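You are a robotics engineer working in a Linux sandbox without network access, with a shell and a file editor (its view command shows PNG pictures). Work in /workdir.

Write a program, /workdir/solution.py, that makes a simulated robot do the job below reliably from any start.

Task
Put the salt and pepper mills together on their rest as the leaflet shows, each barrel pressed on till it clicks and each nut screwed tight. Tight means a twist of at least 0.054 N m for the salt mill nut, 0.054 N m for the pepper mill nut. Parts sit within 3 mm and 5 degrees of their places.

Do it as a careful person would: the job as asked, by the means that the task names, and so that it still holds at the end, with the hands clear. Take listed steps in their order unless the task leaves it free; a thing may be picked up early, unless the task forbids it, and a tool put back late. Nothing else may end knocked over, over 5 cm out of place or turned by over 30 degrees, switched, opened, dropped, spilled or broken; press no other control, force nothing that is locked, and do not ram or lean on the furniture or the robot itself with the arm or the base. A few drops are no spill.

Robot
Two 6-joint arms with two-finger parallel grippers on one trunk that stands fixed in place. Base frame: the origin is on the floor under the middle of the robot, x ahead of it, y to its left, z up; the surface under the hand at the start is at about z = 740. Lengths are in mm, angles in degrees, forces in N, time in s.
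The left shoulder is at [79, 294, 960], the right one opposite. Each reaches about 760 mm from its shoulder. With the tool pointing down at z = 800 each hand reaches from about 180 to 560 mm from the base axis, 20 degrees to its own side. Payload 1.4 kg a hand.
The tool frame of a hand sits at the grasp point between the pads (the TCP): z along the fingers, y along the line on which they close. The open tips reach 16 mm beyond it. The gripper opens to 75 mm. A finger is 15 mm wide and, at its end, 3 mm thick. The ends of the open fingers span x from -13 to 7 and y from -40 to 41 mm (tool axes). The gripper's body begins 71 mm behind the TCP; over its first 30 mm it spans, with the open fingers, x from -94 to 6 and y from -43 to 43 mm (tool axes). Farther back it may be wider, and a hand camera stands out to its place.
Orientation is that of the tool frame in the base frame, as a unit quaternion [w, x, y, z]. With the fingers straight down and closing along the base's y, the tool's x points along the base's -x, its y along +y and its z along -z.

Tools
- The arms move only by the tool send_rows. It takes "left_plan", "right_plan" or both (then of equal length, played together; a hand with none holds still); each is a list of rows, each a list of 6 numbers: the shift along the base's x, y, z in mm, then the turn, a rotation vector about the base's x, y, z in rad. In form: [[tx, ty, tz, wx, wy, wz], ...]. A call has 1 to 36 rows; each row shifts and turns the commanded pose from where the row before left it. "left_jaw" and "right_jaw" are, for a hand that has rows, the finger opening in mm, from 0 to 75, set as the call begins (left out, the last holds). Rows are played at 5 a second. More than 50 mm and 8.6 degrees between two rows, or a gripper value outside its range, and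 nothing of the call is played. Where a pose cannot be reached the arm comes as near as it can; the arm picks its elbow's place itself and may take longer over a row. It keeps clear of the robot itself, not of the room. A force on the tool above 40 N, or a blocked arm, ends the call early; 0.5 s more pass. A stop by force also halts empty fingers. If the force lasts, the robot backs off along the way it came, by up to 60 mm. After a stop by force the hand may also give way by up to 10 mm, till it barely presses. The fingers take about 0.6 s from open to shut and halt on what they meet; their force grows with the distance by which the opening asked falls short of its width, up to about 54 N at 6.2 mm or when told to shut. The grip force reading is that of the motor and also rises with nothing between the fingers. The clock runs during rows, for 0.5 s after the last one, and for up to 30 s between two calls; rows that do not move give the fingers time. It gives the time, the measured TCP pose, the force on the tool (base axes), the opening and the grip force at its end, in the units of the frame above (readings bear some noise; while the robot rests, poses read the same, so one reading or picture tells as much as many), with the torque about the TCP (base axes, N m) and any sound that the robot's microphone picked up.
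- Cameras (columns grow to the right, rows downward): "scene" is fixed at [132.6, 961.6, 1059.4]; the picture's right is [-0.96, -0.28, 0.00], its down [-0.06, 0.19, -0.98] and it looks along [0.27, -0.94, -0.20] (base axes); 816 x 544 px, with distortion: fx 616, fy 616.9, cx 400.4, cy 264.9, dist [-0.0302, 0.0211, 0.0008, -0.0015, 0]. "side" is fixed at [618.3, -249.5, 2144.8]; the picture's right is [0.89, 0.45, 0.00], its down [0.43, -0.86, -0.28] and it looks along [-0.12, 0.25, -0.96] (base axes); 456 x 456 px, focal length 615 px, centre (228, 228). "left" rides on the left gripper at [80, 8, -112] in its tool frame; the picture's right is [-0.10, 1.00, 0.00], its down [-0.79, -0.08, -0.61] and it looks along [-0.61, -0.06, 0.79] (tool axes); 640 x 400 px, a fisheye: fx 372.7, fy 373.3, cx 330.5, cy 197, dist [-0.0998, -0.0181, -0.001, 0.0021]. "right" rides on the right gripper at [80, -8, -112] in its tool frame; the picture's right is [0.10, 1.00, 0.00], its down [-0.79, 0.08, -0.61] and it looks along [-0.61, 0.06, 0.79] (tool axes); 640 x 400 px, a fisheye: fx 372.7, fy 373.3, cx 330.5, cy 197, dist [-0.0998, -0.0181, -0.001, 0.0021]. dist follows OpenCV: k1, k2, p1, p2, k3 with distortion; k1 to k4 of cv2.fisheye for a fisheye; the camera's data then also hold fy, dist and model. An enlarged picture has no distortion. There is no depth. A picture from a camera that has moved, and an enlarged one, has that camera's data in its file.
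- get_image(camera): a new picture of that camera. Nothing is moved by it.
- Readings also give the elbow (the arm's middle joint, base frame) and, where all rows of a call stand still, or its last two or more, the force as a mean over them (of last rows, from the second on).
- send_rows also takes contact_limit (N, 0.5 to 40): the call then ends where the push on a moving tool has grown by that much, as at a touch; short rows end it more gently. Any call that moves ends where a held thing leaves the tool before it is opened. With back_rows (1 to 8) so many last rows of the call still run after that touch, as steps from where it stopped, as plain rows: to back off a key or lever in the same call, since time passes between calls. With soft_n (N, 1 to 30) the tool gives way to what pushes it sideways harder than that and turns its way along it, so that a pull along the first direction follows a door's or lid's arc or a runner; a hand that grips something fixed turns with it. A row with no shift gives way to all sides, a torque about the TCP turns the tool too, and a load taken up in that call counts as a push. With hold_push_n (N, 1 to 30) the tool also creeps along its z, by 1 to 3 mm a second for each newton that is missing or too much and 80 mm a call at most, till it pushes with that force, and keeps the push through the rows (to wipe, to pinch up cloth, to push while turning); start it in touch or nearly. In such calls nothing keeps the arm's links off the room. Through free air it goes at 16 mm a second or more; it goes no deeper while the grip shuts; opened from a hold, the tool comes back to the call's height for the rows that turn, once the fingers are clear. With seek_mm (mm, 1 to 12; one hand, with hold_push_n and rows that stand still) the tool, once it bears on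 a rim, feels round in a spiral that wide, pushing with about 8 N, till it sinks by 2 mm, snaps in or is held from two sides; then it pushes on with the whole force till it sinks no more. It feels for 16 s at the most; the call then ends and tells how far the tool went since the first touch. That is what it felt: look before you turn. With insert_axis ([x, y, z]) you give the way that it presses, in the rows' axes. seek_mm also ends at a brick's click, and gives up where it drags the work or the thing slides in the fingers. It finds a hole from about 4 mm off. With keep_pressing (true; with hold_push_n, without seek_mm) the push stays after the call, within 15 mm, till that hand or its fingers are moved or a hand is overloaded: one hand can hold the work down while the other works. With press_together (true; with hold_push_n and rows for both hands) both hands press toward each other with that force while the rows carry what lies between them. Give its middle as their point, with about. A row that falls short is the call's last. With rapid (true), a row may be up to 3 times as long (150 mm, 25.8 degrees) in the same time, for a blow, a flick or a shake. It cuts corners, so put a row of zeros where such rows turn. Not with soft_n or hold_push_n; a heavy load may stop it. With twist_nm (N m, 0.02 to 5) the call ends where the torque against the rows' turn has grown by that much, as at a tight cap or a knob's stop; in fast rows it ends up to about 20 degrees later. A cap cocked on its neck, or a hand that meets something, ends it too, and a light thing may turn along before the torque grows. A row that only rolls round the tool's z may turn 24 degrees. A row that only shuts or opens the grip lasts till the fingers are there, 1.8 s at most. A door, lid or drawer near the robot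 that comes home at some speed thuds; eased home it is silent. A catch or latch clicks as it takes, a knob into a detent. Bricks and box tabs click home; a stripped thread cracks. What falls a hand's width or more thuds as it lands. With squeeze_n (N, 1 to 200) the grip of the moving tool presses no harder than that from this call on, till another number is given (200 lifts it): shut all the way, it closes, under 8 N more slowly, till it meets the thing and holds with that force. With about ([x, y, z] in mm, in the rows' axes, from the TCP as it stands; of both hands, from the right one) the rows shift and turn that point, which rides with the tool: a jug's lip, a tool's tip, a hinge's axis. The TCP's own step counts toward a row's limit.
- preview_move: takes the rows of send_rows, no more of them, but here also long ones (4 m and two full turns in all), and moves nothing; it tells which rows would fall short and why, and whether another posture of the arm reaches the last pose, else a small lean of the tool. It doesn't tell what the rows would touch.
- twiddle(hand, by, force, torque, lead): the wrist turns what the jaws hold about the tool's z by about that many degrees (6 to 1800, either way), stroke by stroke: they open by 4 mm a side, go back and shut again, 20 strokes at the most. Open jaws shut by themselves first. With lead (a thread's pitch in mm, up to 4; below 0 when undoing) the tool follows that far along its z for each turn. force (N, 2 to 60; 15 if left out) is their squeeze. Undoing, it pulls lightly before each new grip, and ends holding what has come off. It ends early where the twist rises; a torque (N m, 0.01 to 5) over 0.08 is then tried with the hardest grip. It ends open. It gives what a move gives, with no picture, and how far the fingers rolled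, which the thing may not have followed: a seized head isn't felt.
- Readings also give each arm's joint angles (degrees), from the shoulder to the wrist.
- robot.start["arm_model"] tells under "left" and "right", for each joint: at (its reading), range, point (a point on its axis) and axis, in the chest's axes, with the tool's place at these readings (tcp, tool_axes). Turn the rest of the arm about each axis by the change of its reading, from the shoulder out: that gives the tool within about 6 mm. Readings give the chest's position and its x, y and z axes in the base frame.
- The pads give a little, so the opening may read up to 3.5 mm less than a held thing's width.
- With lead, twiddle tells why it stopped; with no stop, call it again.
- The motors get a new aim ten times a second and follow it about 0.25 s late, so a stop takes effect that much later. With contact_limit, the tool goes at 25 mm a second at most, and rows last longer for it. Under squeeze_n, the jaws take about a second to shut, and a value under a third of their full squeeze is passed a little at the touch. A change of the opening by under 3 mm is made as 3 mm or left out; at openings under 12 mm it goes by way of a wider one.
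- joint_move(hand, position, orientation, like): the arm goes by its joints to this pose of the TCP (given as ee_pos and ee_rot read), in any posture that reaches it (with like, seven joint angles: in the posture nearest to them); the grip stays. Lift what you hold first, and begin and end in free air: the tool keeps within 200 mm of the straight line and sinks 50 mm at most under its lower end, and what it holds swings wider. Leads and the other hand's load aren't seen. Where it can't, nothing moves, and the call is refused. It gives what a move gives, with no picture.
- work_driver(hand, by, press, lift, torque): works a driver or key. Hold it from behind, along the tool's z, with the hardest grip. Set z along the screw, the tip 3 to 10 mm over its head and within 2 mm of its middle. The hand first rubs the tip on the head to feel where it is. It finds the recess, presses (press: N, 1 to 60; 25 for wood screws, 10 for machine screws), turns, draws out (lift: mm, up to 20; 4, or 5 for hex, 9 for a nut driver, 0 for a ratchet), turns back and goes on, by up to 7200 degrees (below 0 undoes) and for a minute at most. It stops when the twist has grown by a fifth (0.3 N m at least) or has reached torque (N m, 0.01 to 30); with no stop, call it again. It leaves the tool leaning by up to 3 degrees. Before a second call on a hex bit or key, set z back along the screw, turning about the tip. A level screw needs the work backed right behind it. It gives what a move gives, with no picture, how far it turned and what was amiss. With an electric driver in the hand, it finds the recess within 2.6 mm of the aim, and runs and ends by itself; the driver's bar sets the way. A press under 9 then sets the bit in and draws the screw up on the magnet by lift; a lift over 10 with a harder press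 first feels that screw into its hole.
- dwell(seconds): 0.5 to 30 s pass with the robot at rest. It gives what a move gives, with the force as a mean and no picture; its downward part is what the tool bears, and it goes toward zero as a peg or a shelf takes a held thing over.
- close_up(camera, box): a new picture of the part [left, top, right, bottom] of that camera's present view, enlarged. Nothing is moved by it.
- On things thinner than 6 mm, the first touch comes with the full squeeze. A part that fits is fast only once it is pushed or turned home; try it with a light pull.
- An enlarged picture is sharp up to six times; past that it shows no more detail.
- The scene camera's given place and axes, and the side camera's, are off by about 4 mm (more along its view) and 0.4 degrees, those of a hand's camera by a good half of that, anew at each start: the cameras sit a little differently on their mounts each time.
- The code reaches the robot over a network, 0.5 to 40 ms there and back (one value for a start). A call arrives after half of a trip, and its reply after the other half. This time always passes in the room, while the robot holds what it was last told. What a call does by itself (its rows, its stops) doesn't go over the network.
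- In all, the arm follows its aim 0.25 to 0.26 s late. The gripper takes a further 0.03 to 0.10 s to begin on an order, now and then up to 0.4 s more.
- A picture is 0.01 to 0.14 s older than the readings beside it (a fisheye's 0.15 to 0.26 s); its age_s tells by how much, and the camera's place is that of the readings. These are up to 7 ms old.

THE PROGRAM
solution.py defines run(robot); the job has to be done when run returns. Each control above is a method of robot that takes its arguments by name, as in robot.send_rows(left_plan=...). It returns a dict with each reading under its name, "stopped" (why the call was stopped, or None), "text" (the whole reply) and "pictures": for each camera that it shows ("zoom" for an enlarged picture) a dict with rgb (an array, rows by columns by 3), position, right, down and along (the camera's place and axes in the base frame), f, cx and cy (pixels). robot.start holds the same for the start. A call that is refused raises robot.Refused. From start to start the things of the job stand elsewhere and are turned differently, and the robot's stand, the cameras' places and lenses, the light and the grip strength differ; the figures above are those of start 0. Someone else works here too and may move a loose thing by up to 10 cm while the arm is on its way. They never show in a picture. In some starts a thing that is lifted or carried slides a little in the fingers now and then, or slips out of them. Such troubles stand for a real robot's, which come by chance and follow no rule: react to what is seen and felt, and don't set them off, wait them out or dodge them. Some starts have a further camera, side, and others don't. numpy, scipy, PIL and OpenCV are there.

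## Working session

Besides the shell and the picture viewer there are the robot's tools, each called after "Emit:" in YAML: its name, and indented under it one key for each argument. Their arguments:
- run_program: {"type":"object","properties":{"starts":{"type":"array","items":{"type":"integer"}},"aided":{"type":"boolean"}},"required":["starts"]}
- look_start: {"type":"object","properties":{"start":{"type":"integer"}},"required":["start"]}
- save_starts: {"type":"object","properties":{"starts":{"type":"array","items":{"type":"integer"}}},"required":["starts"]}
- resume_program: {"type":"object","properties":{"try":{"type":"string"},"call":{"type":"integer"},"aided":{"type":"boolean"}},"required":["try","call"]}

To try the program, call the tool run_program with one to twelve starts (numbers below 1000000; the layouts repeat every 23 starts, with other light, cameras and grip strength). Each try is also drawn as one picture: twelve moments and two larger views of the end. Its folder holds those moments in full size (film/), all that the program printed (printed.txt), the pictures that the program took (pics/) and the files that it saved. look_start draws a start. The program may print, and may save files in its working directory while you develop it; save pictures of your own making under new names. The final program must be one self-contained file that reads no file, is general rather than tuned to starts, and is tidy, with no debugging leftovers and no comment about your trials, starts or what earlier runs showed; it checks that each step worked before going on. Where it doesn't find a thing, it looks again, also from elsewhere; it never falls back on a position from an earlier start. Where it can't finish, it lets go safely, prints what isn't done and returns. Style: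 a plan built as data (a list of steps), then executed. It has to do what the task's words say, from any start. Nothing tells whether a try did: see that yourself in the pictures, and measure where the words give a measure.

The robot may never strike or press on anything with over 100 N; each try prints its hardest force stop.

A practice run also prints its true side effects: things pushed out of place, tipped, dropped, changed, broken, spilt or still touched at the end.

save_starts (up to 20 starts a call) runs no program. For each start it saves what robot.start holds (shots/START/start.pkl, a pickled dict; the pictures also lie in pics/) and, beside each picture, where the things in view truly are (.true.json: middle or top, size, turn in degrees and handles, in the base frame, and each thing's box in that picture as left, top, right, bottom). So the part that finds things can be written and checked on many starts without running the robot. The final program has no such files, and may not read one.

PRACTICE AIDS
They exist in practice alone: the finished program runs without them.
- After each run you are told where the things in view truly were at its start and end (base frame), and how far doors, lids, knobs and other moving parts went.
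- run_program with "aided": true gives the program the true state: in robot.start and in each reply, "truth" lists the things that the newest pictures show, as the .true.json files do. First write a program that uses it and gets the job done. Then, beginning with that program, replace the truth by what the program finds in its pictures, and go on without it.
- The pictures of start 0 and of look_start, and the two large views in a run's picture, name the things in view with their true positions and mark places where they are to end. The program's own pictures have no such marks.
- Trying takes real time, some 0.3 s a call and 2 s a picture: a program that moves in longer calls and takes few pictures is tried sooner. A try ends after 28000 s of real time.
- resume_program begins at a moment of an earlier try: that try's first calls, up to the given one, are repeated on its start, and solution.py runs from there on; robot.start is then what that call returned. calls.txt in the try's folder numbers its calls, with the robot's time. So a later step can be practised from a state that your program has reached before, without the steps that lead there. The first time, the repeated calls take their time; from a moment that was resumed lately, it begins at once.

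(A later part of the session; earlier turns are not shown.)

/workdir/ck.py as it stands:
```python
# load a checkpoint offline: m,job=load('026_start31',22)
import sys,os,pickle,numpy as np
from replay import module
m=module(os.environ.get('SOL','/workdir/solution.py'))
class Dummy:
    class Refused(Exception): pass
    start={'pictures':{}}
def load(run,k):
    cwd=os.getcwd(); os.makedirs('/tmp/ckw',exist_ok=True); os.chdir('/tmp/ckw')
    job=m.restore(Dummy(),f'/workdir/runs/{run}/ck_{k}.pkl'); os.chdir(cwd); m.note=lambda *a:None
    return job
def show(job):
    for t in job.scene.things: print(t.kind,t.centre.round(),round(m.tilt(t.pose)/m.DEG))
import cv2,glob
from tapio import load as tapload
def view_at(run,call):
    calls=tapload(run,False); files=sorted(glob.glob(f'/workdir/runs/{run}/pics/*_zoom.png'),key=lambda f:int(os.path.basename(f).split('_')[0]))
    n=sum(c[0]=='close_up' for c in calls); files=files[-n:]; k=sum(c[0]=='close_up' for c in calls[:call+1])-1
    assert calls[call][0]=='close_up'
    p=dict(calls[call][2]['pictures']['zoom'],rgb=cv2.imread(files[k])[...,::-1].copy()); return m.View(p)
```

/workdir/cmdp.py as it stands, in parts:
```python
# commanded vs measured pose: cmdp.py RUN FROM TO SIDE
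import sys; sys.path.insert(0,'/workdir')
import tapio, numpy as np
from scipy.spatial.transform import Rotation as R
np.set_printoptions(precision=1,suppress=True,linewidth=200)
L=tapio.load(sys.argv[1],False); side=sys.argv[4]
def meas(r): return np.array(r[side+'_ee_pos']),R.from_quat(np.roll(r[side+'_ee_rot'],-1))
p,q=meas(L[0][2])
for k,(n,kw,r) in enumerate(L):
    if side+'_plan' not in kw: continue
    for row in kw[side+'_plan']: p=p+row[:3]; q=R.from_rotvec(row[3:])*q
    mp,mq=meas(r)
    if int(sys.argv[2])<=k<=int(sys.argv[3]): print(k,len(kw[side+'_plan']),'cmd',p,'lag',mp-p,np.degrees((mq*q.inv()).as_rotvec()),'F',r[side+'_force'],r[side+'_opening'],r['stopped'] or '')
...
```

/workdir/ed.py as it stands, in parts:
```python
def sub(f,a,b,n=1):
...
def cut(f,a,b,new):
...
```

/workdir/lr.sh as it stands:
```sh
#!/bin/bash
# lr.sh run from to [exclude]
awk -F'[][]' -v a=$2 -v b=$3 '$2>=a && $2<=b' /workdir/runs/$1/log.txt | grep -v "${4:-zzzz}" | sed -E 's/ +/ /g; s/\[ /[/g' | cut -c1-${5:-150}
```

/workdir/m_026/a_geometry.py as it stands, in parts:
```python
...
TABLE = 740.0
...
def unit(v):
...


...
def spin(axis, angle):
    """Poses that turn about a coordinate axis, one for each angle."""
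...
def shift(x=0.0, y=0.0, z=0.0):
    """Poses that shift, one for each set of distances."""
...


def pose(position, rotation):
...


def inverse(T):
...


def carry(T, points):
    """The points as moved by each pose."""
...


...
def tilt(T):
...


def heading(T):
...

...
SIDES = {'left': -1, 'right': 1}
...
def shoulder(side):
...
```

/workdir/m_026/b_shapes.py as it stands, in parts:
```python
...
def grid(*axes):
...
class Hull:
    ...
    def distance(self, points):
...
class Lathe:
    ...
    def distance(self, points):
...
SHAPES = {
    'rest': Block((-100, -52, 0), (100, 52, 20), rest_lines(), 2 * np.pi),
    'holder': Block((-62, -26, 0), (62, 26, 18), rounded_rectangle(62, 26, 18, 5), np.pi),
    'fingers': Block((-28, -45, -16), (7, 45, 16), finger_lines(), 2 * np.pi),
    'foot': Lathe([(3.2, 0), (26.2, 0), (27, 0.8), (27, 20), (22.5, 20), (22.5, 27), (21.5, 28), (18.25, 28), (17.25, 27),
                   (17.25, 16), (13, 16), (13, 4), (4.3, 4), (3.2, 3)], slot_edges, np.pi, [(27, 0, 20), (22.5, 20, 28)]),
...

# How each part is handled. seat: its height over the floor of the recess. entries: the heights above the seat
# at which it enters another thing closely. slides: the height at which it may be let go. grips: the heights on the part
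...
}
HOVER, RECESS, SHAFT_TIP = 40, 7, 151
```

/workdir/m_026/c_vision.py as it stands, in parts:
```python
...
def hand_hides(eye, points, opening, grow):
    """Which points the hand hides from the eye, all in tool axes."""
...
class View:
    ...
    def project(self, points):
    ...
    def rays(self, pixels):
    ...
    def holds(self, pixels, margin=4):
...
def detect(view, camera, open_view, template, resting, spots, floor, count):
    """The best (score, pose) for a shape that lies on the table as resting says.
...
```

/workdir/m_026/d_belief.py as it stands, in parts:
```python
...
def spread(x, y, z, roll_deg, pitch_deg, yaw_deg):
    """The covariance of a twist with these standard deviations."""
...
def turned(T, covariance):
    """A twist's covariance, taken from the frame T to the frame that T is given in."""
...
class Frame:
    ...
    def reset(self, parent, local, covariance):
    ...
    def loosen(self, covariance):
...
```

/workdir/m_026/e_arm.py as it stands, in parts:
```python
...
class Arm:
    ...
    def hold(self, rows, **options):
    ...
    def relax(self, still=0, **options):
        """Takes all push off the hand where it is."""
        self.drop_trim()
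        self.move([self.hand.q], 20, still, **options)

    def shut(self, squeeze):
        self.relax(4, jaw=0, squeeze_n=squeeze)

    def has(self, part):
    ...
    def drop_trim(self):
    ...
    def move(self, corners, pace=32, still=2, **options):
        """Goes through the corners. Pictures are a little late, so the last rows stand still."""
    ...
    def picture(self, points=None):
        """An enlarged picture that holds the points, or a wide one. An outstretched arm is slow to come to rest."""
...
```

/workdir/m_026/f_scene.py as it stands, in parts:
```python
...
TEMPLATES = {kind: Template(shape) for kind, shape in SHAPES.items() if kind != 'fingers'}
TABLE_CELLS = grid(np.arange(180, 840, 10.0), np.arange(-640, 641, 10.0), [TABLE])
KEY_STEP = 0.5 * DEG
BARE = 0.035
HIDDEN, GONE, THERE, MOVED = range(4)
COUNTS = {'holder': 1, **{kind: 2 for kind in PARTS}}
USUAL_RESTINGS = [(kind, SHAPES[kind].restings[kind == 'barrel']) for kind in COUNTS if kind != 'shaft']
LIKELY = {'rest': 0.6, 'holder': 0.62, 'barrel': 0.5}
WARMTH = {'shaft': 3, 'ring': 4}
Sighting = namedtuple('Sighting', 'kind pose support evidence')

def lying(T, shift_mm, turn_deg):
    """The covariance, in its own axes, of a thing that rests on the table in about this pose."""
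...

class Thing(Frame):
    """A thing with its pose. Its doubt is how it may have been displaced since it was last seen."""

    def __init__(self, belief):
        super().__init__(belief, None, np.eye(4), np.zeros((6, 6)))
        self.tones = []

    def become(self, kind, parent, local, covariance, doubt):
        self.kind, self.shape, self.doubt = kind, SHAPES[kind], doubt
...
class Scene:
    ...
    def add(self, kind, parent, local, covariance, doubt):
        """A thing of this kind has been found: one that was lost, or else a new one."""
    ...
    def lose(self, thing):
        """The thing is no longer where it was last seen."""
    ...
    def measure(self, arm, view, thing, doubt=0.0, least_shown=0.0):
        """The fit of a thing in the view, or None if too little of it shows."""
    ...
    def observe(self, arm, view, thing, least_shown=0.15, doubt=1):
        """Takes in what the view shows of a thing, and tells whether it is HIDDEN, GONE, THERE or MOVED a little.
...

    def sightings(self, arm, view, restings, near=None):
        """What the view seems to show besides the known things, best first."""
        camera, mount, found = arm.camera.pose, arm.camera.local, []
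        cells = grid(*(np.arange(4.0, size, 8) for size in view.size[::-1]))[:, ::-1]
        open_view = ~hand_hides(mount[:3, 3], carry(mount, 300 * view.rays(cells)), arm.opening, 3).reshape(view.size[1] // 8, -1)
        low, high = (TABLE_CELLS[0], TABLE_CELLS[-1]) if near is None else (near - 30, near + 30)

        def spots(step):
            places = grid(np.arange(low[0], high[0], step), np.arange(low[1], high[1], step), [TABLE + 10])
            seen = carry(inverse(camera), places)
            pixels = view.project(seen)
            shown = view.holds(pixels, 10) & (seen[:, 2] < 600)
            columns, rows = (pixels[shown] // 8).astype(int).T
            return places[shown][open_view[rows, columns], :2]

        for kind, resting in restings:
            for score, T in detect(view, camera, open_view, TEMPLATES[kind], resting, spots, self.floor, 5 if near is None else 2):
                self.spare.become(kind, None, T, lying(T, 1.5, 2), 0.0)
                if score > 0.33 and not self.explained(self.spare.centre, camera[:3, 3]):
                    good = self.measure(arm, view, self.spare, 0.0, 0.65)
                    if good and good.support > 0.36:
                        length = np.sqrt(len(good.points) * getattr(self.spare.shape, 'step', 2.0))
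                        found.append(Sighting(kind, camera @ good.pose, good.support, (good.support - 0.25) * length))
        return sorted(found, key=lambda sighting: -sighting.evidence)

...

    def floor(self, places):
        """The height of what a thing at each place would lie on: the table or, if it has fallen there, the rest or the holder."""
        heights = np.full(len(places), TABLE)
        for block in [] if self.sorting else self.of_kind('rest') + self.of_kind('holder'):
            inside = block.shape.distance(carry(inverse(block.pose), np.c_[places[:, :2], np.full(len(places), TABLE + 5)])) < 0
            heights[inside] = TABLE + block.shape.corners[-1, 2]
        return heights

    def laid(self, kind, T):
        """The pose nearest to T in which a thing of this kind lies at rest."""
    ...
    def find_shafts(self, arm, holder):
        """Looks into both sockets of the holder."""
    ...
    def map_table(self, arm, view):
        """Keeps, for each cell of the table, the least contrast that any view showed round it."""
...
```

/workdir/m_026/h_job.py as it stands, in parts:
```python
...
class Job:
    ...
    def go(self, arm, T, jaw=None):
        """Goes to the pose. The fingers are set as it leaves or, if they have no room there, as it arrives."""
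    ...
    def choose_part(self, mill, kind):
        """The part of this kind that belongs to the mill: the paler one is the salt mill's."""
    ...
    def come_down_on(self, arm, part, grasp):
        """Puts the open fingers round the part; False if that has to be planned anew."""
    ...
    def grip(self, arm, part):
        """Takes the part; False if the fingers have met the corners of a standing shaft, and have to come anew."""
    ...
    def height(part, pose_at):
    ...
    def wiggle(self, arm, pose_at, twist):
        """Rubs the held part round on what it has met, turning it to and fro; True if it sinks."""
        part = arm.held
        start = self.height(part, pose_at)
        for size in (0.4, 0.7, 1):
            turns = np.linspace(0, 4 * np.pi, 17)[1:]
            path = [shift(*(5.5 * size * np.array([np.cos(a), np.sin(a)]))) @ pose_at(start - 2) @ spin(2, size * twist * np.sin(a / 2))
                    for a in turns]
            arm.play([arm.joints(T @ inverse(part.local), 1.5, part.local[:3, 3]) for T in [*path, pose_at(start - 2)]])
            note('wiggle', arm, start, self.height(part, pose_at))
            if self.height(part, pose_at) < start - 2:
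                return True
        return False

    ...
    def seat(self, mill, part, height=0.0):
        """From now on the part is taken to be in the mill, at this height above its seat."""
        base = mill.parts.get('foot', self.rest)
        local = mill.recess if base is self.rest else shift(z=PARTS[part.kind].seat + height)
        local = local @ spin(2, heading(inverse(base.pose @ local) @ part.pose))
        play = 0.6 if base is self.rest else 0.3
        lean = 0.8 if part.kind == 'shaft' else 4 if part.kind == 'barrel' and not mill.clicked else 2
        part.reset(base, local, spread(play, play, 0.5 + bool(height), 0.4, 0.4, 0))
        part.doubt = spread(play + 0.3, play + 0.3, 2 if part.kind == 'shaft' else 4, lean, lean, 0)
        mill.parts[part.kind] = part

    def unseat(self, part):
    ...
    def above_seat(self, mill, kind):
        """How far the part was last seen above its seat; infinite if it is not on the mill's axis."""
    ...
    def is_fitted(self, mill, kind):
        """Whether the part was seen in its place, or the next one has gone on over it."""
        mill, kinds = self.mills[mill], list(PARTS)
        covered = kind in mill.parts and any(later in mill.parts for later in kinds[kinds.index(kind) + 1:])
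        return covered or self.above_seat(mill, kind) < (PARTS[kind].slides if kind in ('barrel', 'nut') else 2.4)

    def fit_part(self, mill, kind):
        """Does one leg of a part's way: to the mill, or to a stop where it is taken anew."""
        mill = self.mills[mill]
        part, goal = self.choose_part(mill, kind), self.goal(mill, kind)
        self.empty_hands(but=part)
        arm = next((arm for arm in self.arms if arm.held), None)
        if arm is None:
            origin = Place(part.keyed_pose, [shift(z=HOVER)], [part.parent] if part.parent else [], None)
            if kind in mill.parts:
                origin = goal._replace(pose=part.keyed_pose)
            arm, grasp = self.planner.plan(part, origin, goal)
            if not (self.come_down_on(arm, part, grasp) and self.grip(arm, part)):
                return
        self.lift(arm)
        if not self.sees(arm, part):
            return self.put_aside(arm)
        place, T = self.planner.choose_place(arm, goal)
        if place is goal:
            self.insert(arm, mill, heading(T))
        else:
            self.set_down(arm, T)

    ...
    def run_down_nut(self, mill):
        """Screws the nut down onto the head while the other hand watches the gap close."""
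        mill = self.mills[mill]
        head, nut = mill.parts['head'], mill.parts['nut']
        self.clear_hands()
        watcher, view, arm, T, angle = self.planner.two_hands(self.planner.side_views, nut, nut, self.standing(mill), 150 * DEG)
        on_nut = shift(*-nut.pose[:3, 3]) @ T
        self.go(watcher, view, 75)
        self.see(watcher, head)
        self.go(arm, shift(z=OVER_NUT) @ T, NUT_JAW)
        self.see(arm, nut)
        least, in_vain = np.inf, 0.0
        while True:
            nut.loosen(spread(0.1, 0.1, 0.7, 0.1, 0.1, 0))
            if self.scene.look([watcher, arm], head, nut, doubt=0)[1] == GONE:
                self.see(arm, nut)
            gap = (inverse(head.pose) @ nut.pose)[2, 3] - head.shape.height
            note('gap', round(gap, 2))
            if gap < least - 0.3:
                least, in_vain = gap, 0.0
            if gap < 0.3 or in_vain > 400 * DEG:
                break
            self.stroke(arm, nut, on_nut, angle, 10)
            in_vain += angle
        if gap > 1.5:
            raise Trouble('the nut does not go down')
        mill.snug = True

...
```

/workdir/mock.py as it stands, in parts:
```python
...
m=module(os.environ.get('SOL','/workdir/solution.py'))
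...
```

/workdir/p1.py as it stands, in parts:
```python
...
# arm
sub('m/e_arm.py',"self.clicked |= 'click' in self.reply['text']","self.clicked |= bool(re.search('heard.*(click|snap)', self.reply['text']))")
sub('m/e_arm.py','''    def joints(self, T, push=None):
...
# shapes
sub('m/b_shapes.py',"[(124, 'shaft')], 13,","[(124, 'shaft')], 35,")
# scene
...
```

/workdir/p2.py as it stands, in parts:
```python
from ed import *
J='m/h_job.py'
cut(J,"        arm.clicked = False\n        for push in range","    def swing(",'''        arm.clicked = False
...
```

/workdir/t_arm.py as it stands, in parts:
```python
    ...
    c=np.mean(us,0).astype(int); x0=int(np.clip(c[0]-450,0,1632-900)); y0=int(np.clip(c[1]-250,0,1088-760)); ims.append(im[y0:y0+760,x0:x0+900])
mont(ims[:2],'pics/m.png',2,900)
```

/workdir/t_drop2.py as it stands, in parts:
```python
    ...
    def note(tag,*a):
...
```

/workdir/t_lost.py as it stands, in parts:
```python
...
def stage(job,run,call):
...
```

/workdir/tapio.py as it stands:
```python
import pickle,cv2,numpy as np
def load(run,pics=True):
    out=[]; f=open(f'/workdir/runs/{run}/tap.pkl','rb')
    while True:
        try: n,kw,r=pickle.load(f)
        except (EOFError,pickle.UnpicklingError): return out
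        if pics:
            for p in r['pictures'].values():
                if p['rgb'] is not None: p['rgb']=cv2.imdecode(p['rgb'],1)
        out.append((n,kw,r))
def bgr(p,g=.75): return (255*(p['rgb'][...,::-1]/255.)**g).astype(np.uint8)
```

```bash
cd /workdir; ./lr.sh 026_start32 1545 1590 "key " 170 | head -60; python3 cmdp.py 026_start32 1560 1582 left | cut -c1-170; python3 - <<'E'
import tapio,glob,os,numpy as np
G={}
for d in sorted(glob.glob('/workdir/runs/026_start*')):
    for n,kw,r in tapio.load(os.path.basename(d),False):
        for s in('left','right'):
            if kw.get(s+'_jaw')==0: G.setdefault(min(kw['squeeze_n'],54)//10*10,[]).append((r[s+'_grip_force'],r[s+'_opening']))
for k,v in G.items(): print(k,len(v),sorted(v)[:7],np.median(v,0))
E
```

```text
[1545] v547 r see head 0.71 s1 n121 d[0.2 0.1 -0.1 0.1 -0.2] 
[1545] v548 l see head 0.64 s1 n120 d[-0.6 -0.7 0.2 -0. -0.1] 
[1545] v549 r see nut 0.66 s1 n162 d[-0.2 0.1 -0. 0.1 0.2] 
[1545] v550 l see nut 0.65 s2 n170 d[0.4 0.2 0.1 -0.4 -0.3] 
[1545] gap 0.49
[1554] turned sq 10 by 89 Mz 110 50 [-6.5 1.1 -6.7] foot(613.0,136.0,767.0 y-109.0 t0) shaft(613.0,136.0,829.0 y54.0 t0) ring(613.0,136.0,780.0 y73.0 t0) sleeve(613.0,136
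[1557] v551 r see head 0.70 s1 n126 d[0.2 0.1 -0.1 0.1 -0.2] 
[1557] v552 l see head 0.67 s0 n121 d[0.3 0.1 -0.1 -0. 0.1] 
[1557] v553 r see nut 0.63 s0 n172 d[-0.2 -0.3 0. 0.1 0.2] 
[1557] v554 l see nut 0.66 s1 n174 d[-0.6 -0.2 0.4 0.4 -0.3] 
[1557] gap 0.41
[1566] turned sq 10 by 89 Mz 50 30 [-6.1 -1.6 -5.8] foot(613.0,136.0,767.0 y-117.0 t0) shaft(613.0,137.0,829.0 y-34.0 t0) ring(613.0,136.0,780.0 y65.0 t0) sleeve(613.0,13
[1569] v555 r see head 0.68 s5 n124 d[0.3 0.8 -0.2 -0.2 0. ] 
[1569] v556 l see head 0.66 s1 n122 d[-0.3 0.2 0.2 -0.1 0. ] 
[1569] v557 r see nut 0.64 s1 n168 d[0.2 0.6 -0. -0.4 0.1] 
[1569] v558 l see nut 0.70 s1 n172 d[0.1 0.2 -0. -0.3 -0.4] 
[1569] gap 0.59
[1576] TROUBLE the nut is not between the fingers
[1578] !! send_rows None left hand out of reach, approached as far as the arm can: row 3 (row 3: the arm would meet the other arm; short by 3.0 mm and 0.0 degrees)
[1583] STROKE hold right pitch 46 turn pitch 42 angle 70 merit 4
[1585] v559 r see head 0.64 s4 n124 d[0. 1.2 -0.1 0.2 -0.6] 
[1587] v560 l see nut 0.64 s2 n169 d[0.3 1.2 -0.4 0.2 0.3] 
[1589] v561 r see head 0.67 s2 n115 d[0.3 0.2 -0.2 0.1 -0.4] 
[1589] v562 l see head 0.61 s1 n107 d[-0.3 -0.1 0.1 0.1 0.3] 
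[1589] v563 r see nut 0.66 s1 n167 d[0.1 -0.1 -0.3 0.2 0.5] 
[1589] v564 l see nut 0.62 s2 n170 d[0.4 0.1 0. 0.2 0.2] 
[1589] gap 0.38
1560 1 cmd [621.1 214.9 733.4] lag [-18.7 -81.8 176.1] [ -0.7  21.3 -14.7] F [-1.0, 0.0, 0.3] 42.2 
1561 1 cmd [621.6 216.5 733.3] lag [-19.3 -82.9 176.6] [ -0.7  21.2 -14.9] F [0.8, -0.4, 0.1] 42.2 
1562 1 cmd [621.9 217.5 733.2] lag [-18.5 -83.9 176.7] [ -0.5  20.9 -14.9] F [1.9, -1.8, 0.6] 42.2 
1563 1 cmd [622.1 218.1 733.1] lag [-18.2 -84.4 176.4] [ -0.8  20.9 -15.2] F [0.2, -1.7, 0.4] 42.2 
1564 8 cmd [618.8 211.2 735.7] lag [-15.1 -80.2 178.6] [ -0.2  19.8 -15.2] F [3.3, -1.3, 2.8] 19.4 
1565 17 cmd [621.2 218.8 734.3] lag [-14.4 -79.3 179.8] [ 22.1  -1.5 -14.5] F [-0.2, -0.2, 0.5] 19.4 
1566 3 cmd [621.2 218.8 734.3] lag [-16.3 -79.2 177.1] [ 21.5  -1.1 -14.7] F [-0.5, -0.5, -0.4] 42.5 
1567 19 cmd [622.2 210.2 765.7] lag [-20.1 -79.  171.3] [ -0.2  21.8 -15.5] F [1.5, 0.1, -0.1] 42.5 
1570 9 cmd [621.2 210.6 738.7] lag [-20.7 -79.7 174.4] [ -0.4  21.7 -15.1] F [-0.7, 0.0, -0.3] 42.5 
1571 1 cmd [620.5 213.2 733.8] lag [-19.6 -79.8 175.9] [ -0.7  21.3 -14.7] F [2.2, -2.0, 0.7] 42.5 
1572 1 cmd [621.  215.4 733.7] lag [-19.9 -82.  175.6] [ -0.8  21.2 -14.8] F [0.1, -1.2, 0.7] 42.5 
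1573 1 cmd [621.5 217.1 733.6] lag [-19.8 -84.1 173.8] [ -0.8  21.1 -15. ] F [-2.1, 0.5, -0.1] 42.5 
1574 1 cmd [622.  219.  733.5] lag [-20.1 -85.7 174.1] [ -0.9  21.1 -15.3] F [-1.3, -0.7, -0.8] 42.5 
1575 1 cmd [622.5 220.4 733.6] lag [-20.3 -86.7 173.7] [ -1.   21.5 -15.7] F [-3.7, -0.2, -0.5] 42.5 
1576 9 cmd [617.  211.2 733.6] lag [-20.3 -81.8 176.7] [ -0.5  21.3 -15.3] F [-3.6, 1.6, 1.6] 0.0 
1578 6 cmd [611.2 206.7 736.8] lag [-14.9 -77.6 173.7] [  0.3  21.9 -15.3] F [-1.8, -0.4, 1.3] 0.0 
1580 2 cmd [610.9 205.9 737.1] lag [-15.6 -77.9 173.6] [  0.4  22.  -15.3] F [-1.1, 0.5, 0.8] 0.0 
1581 3 cmd [610.9 205.9 737.1] lag [-15.5 -77.9 174.1] [  0.4  22.  -15.3] F [-0.2, -0.2, -0.6] 22.1 
30 237 [(0.0, 4.1), (19.4, 32.8), (20.5, 13.6), (21.6, 13.9), (22.1, 45.0), (23.0, 22.7), (23.2, 23.0)] [29.6 32.7]
50 28 [(49.4, 49.3), (49.6, 47.6), (51.1, 49.0), (51.6, 49.3), (51.7, 48.8), (51.8, 18.4), (51.8, 47.7)] [55.  48.6]
10 385 [(0.0, 14.4), (0.0, 24.1), (0.1, 0.0), (0.1, 1.2), (0.2, 20.5), (0.2, 22.4), (0.3, 20.0)] [ 9.8 19.4]
20 24 [(15.9, 18.9), (19.2, 18.9), (19.5, 19.1), (20.0, 18.9), (20.0, 19.2), (20.1, 18.9), (20.2, 19.2)] [20.8 18.9]
40 9 [(36.3, 19.2), (36.9, 19.2), (37.2, 18.9), (38.0, 18.6), (38.2, 18.9), (38.3, 18.6), (38.3, 18.9)] [38.2 18.9]
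```

```bash
cd /workdir; python3 - <<'E'
from ed import *
# 7: relax keeps the trim; shut waits for the jaws
sub('m/e_arm.py','''        """Takes all push off the hand where it is."""
        self.drop_trim()
        self.move([self.hand.q], 20, still, **options)

    def shut(self, squeeze):
        self.relax(4, jaw=0, squeeze_n=squeeze)
''','''        """Takes the push off the hand where it is."""
        self.move([self.hand.q], 20, still, **options)

    def shut(self, squeeze):
        self.relax(4, jaw=0, squeeze_n=squeeze)
        for _ in range(3):
            if self.reply[f'{self.side}_grip_force'] < 3:
                self.hold(2)
''')
# 2: heights
cut('m/b_shapes.py','# How each part is handled.','HOVER, RECESS','''# How each part is handled. seat: its height over the floor of the recess. entries: the heights above the seat at which
# it enters another thing closely. slides: the height at which it may be let go. sits: the height under which it is then seen
# to be on. grips: the heights on the part at which it is taken from its top and from its bottom. width: its width there.
Handling = namedtuple('Handling', 'seat entries slides sits grips width')
PARTS = {
    'foot': Handling(0, [(7, 'rest')], 3, 2.4, (17.5, 6), 54),
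    'shaft': Handling(0.7, [(12, 'foot')], 2.5, 2.4, (72, 72), 6),
    'ring': Handling(16, [(12, 'foot')], 4.3, 2.4, (20.5, 2), 34),
    'sleeve': Handling(27.5, [(124, 'shaft')], 35, 2.4, (15, 7), 15),
    'barrel': Handling(20, [(8, 'foot')], 9.5, 9.5, (46, 46), 46),
    'collar': Handling(97, [(54, 'shaft'), (7, 'barrel')], 3.5, 2.4, (20, -1.5), 28),
    'head': Handling(107, [(44, 'shaft')], 5, 2.4, (14, 12), 52),
    'nut': Handling(143, [(8, 'head')], 5.9, 7.3, (12, 8), 19.6),
}
''')
sub('m/h_job.py',"return covered or self.above_seat(mill, kind) < (PARTS[kind].slides if kind in ('barrel', 'nut') else 2.4)","return covered or self.above_seat(mill, kind) < PARTS[kind].sits")
sub('m/h_job.py',"            if self.height(part, pose_at) < start - 2:\n","            if self.height(part, pose_at) < max(start - 2, PARTS[part.kind].slides):\n")
# 1: seat
cut('m/h_job.py','        base = mill.parts.get(\'foot\', self.rest)\n','        mill.parts[part.kind] = part\n','''        seat = PARTS[part.kind].seat
        base = next((mill.parts[kind] for kind in ('head', 'foot') if kind in mill.parts and PARTS[kind].seat < seat), self.rest)
        local = (mill.recess if base is self.rest else shift(z=-PARTS[base.kind].seat)) @ shift(z=seat + height)
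        local = local @ spin(2, heading(inverse(base.pose @ local) @ part.pose))
        play = 0.6 if base is self.rest else 0.3
        lean = 0.7 if part.kind in ('shaft', 'collar', 'head') else 4 if part.kind == 'barrel' and not mill.clicked else 2
        sway = (part.kind in ('collar', 'head')) * turned(inverse(local), spread(0, 0, 0, 0.5, 0.5, 0))
        part.reset(base, local, spread(play, play, 0.5 + bool(height), 0.4, 0.4, 0) + sway)
        part.doubt = spread(play + 0.3, play + 0.3, 2 if part.kind == 'shaft' else 4, lean, lean, 0) + 2 * sway
''')
sub('m/h_job.py',"            nut.loosen(spread(0.1, 0.1, 0.7, 0.1, 0.1, 0))\n","            mill.parts['foot'].loosen(spread(0.4, 0.4, 0, 0, 0, 0))\n            nut.loosen(spread(0.1, 0.1, 0.7, 0.1, 0.1, 0))\n")
# 3
sub('m/h_job.py',"            if not (self.come_down_on(arm, part, grasp) and self.grip(arm, part)):\n","            if not self.come_down_on(arm, part, grasp) or self.is_fitted(mill.name, kind) or not self.grip(arm, part):\n")
E
grep -n "lying(" m/*.py mock.py t_drop2.py
```

```text
m/f_scene.py:18:def lying(T, shift_mm, turn_deg):
m/f_scene.py:235:                self.spare.become(kind, None, T, lying(T, 1.5, 2), 0.0)
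m/f_scene.py:269:                thing = self.add(best[0].kind, None, T, lying(T, 6, 3), lying(T, 8, 6))
m/h_job.py:331:        part.reset(None, T, lying(T, 2, 2))
m/h_job.py:332:        part.doubt = lying(T, 8, 6)
mock.py:34:        x=sc.add(kind,None,P,m.lying(P,1,1),m.lying(P,8,6)); x.tones=[(float('salt' in t['name']),1)]
t_drop2.py:18:        part.reset(None,P,m.lying(P,1,1)); ev.clear(); c=part.centre
```

```bash
cd /workdir; python3 - <<'E'
from ed import *
cut('m/f_scene.py','def lying(T,','class Thing(Frame)','''def lying(shape, T, shift_mm, turn_deg):
    """The covariance, in its own axes, of a thing that rests on the table in about this pose. A short one may rock on its side."""
    level = inverse(T) @ shift(*T[:3, 3])
    turn_deg *= 1 if tilt(T) > 0.1 else 0.5
    rocking = (abs(T[2, 2]) < 0.9 and shape.height < 40) * turned(shift(*shape.centre), spread(0.7, 0.7, 0, 5, 5, 0))
    return turned(level, spread(shift_mm, shift_mm, 0.2, 0.15, 0.15, turn_deg)) + rocking


''')
sub('m/f_scene.py',"Sighting = namedtuple('Sighting', 'kind pose support evidence')","Sighting = namedtuple('Sighting', 'kind pose centre support evidence')")
sub('m/f_scene.py',"BARE = 0.035\n","BARE, FARTHEST = 0.035, 730\n")
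cut('m/f_scene.py','    def sightings(self','    def floor(self','''    def sightings(self, arm, view, restings, hint=None):
        """What the view seems to show besides the known things, best first; with a hint, only what is near it."""
        camera, mount, found = arm.camera.pose, arm.camera.local, []
        cells = grid(*(np.arange(4.0, size, 8) for size in view.size[::-1]))[:, ::-1]
        open_view = ~hand_hides(mount[:3, 3], carry(mount, 300 * view.rays(cells)), arm.opening, 3).reshape(view.size[1] // 8, -1)
        low, high = (hint.centre - 30, hint.centre + 30) if hint else (TABLE_CELLS[0], TABLE_CELLS[-1])

        def spots(step):
            places = grid(np.arange(low[0], high[0], step), np.arange(low[1], high[1], step), [TABLE + 10])
            places = places[cdist(places[:, :2], [shoulder(side)[:2] for side in SIDES]).min(1) < FARTHEST]
            seen = carry(inverse(camera), places)
            pixels = view.project(seen)
            shown = view.holds(pixels, 10) & (seen[:, 2] < 600)
            columns, rows = (pixels[shown] // 8).astype(int).T
            return places[shown][open_view[rows, columns], :2]

        guesses = [(hint.kind, self.laid(hint.kind, hint.pose))] if hint else []
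        for kind, resting in restings:
            best = detect(view, camera, open_view, TEMPLATES[kind], resting, spots, self.floor, 2 if hint else 5)
            guesses += [(kind, T) for score, T in best if score > 0.33]
        for kind, T in guesses:
            shape = SHAPES[kind]
            self.spare.become(kind, None, T, lying(shape, T, 1.5, 2), 0.0)
            good = not self.explained(self.spare.centre, camera[:3, 3]) and self.measure(arm, view, self.spare, 0.0, 0.65)
            if good and good.support > 0.36:
                T, length = camera @ good.pose, np.sqrt(len(good.points) * getattr(shape, 'step', 2.0))
                found.append(Sighting(kind, T, carry(T, shape.centre[None])[0], good.support, (good.support - 0.25) * length))
        return sorted(found, key=lambda sighting: -sighting.evidence)

    def explained(self, point, eye):
        """Whether a known thing or a decoy is at the point or in front of it."""
        ray = point + unit(eye - point) * np.arange(0, 200, 4.0)[:, None]
        return any(thing.shape.distance(carry(inverse(thing.pose), ray)).min() < 2 for thing in self.things) \\
            or any(np.linalg.norm(point - decoy) < 12 for decoy in self.decoys)

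    def scan(self, arm, restings, least=0.0):
        """Looks from where the arm is for things that lie in one of these ways, and adds those that fit at least so well."""
        view, kinds = arm.picture(), {kind for kind, _ in restings}
        rivals = restings + [usual for usual in USUAL_RESTINGS if usual[0] not in kinds and 'rest' not in kinds]
        for thing in sorted(self.things, key=lambda thing: -len(thing.shape.skin)):
            self.observe(arm, view, thing, 0.6, doubt=int(not thing.shape.round))
        self.map_table(arm, view)
        tried = []
        for hint in self.sightings(arm, view, restings):
            shape, centre = SHAPES[hint.kind], hint.centre
            if hint.support < LIKELY.get(hint.kind, 0.42) or self.explained(centre, arm.camera.pose[:3, 3]) \\
                    or any(np.linalg.norm(centre - other) < 15 for other in tried):
                continue
            tried.append(centre)
            close = arm.picture(carry(hint.pose, shape.corners))
            best = self.sightings(arm, close, rivals, hint)
            note('inspect', hint, best, close)
            on_print = not self.sorting and self.busy[cdist(TABLE_CELLS, [centre]).argmin()] > BARE
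            if best and best[0].kind in kinds and best[0].support > max(least, 0.65 * on_print, LIKELY.get(best[0].kind, 0.42)):
                shape, T = SHAPES[best[0].kind], self.laid(best[0].kind, best[0].pose)
                thing = self.add(best[0].kind, None, T, lying(shape, T, 6, 3), lying(shape, T, 8, 6))
                self.observe(arm, close, thing)
                if thing.kind == 'holder':
                    self.find_shafts(arm, thing)
                if least:
                    return

''')
sub('m/h_job.py',"lying(T, 2, 2))","lying(part.shape, T, 2, 2))")
sub('m/h_job.py',"lying(T, 8, 6)","lying(part.shape, T, 8, 6)")
sub('mock.py',"m.lying(P,1,1),m.lying(P,8,6)","m.lying(m.SHAPES[kind],P,1,1),m.lying(m.SHAPES[kind],P,8,6)")
sub('t_drop2.py',"m.lying(P,1,1)","m.lying(part.shape,P,1,1)")
E
python3 build.py x5.py 9000; cat > /tmp/t.py <<'E'
from t_lost import *
import time
for run,ks,P in (('026_start30',(871,912,921,926),(316,23,750)),('026_start28',(983,985,988,998,999,1038,1039,1048),(461,74,770))):
    job=load(run,19); sc=job.scene; nut=job.choose_part(job.mills['salt'],'nut'); sc.lose(nut); sc.decoys=[]
    for k in ks:
        arm,v=stage(job,run,k)
        for t in sc.things:
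            if t.kind in('rest','holder'): sc.observe(arm,v,t,0.6)
        rest=[('nut',R) for R in m.SHAPES['nut'].restings]
        rivals=rest+[u for u in m.USUAL_RESTINGS if u[0]!='nut']
        t0=time.time(); S=sc.sightings(arm,v,rest); t1=time.time()-t0
        print(run[-2:],k,f'{t1:.1f}s wide',[(round(m.tilt(s.pose)/m.DEG),round(float(s.support),2),'*' if np.hypot(*(s.centre[:2]-P[:2]))<22 else s.centre[:2].round().tolist()) for s in S])
        h=m.Sighting('nut',m.shift(P[0],P[1],740),np.array(P,float),.5,1)
        S=sc.sightings(arm,v,rivals,h)
        print('      near',[(s.kind,round(m.tilt(s.pose)/m.DEG),round(float(s.support),2),round(float(s.evidence),1),s.centre.round().tolist()) for s in S[:4]])
E
OMP_NUM_THREADS=1 python3 - < /tmp/t.py
```

```text
2664 lines
30 871 1.8s wide [(53, 0.47, [426.0, -5.0]), (54, 0.42, [428.0, 56.0]), (140, 0.4, '*'), (59, 0.4, [427.0, 24.0]), (54, 0.4, [429.0, 42.0])]
      near [('nut', 140, 0.39, 1.7, [318.0, 20.0, 750.0])]
30 912 1.9s wide []
      near []
30 921 1.8s wide [(58, 0.39, [429.0, -1.0])]
      near [('nut', 85, 0.4, 1.8, [319.0, 15.0, 747.0])]
30 926 1.7s wide [(57, 0.41, [425.0, -9.0]), (56, 0.39, [425.0, -16.0])]
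      near [('nut', 96, 0.47, 2.6, [319.0, 26.0, 748.0]), ('nut', 56, 0.43, 2.0, [315.0, 15.0, 754.0])]
28 983 2.2s wide [(1, 0.4, '*')]
      near [('holder', 0, 0.55, 5.1, [439.0, 64.0, 769.0]), ('nut', 89, 0.4, 1.8, [460.0, 75.0, 772.0]), ('nut', 91, 0.4, 1.7, [440.0, 61.0, 771.0]), ('nut', 0, 0.4, 1.7, [459.0, 76.0, 771.0])]
28 985 2.2s wide [(180, 0.37, [429.0, 57.0])]
      near [('holder', 0, 0.44, 3.5, [428.0, 107.0, 769.0]), ('holder', 0, 0.38, 2.4, [428.0, 47.0, 769.0]), ('nut', 91, 0.38, 1.5, [460.0, 73.0, 771.0]), ('nut', 91, 0.37, 1.4, [441.0, 59.0, 771.0])]
28 988 2.3s wide [(131, 0.54, [778.0, 165.0]), (62, 0.47, [425.0, 148.0]), (60, 0.5, [427.0, 62.0]), (0, 0.41, '*'), (61, 0.42, [424.0, 96.0]), (136, 0.37, '*'), (92, 0.37, [785.0, 202.0]), (88, 0.37, [770.0, 206.0])]
      near [('nut', 82, 0.6, 3.9, [461.0, 74.0, 771.0]), ('nut', 66, 0.45, 2.3, [460.0, 75.0, 773.0]), ('nut', 0, 0.43, 2.1, [459.0, 76.0, 772.0]), ('nut', 1, 0.42, 2.0, [459.0, 75.0, 771.0])]
28 998 1.9s wide [(1, 0.46, '*'), (132, 0.44, '*'), (54, 0.37, [404.0, 25.0])]
      near [('holder', 0, 0.49, 4.4, [436.0, 65.0, 769.0]), ('nut', 89, 0.45, 2.3, [462.0, 73.0, 770.0]), ('nut', 133, 0.44, 2.1, [462.0, 73.0, 770.0]), ('nut', 1, 0.43, 2.1, [460.0, 75.0, 770.0])]
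28 999 1.0s wide [(135, 0.38, '*')]
      near [('holder', 0, 0.45, 3.5, [436.0, 65.0, 769.0]), ('nut', 135, 0.38, 1.6, [461.0, 74.0, 771.0])]
28 1038 1.9s wide [(64, 0.44, '*'), (87, 0.44, [752.0, 60.0]), (89, 0.42, [743.0, 59.0]), (180, 0.38, [432.0, 59.0])]
      near [('holder', 0, 0.53, 4.9, [441.0, 48.0, 769.0]), ('nut', 64, 0.45, 2.3, [464.0, 73.0, 768.0]), ('nut', 90, 0.41, 1.9, [461.0, 74.0, 769.0]), ('nut', 60, 0.37, 1.4, [441.0, 57.0, 768.0])]
28 1039 0.5s wide []
      near []
28 1048 1.7s wide [(0, 0.41, '*'), (179, 0.37, '*')]
      near [('holder', 0, 0.62, 6.2, [436.0, 73.0, 769.0]), ('holder', 0, 0.57, 5.1, [436.0, 86.0, 769.0]), ('nut', 1, 0.44, 2.1, [461.0, 74.0, 768.0]), ('nut', 0, 0.4, 1.7, [459.0, 76.0, 770.0])]
```

```bash
cd /workdir; cat > /tmp/t.py <<'E'
from t_lost import *
print({k:[round(m.tilt(R)/m.DEG) for R in s.restings] for k,s in m.SHAPES.items()})
ims=[]
for run,ks,P in (('026_start30',(871,912,921,926),(316,23,750)),('026_start28',(983,988,998,999,1038,1039,1048,985),(461,74,770))):
    job=load(run,19); sc=job.scene; nut=job.choose_part(job.mills['salt'],'nut'); sc.lose(nut); sc.decoys=[]
    for k in ks:
        arm,v=stage(job,run,k)
        for t in sc.things:
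            if t.kind in('rest','holder'): sc.observe(arm,v,t,0.6)
        u=v.project(m.carry(m.inverse(arm.camera.pose),np.array([P],float)))[0].round().astype(int)
        d=np.linalg.norm(arm.camera.pose[:3,3]-P); r=int(v.f/d*30)
        im=cv2.copyMakeBorder(v.rgb[...,::-1],400,400,400,400,0)[u[1]+400-r:u[1]+400+r,u[0]+400-r:u[0]+400+r]
        im=cv2.resize(im,(300,300),interpolation=cv2.INTER_CUBIC); cv2.putText(im,f'{k} {v.f/d:.1f}px/mm',(4,20),0,.7,(0,255,255),2); ims.append(im)
cv2.imwrite('pics/m.png',np.vstack([np.hstack(ims[i:i+4]) for i in (0,4,8)]))
E
OMP_NUM_THREADS=1 python3 - < /tmp/t.py
```

```text
{'rest': [0], 'holder': [0], 'fingers': [0], 'foot': [0, 90, 123, 180], 'shaft': [0, 93, 180], 'ring': [0, 90, 180], 'sleeve': [0, 90], 'barrel': [0, 91, 180], 'collar': [0, 90, 180], 'head': [0, 89, 97, 110, 177], 'nut': [0, 63, 90, 133, 180]}
```

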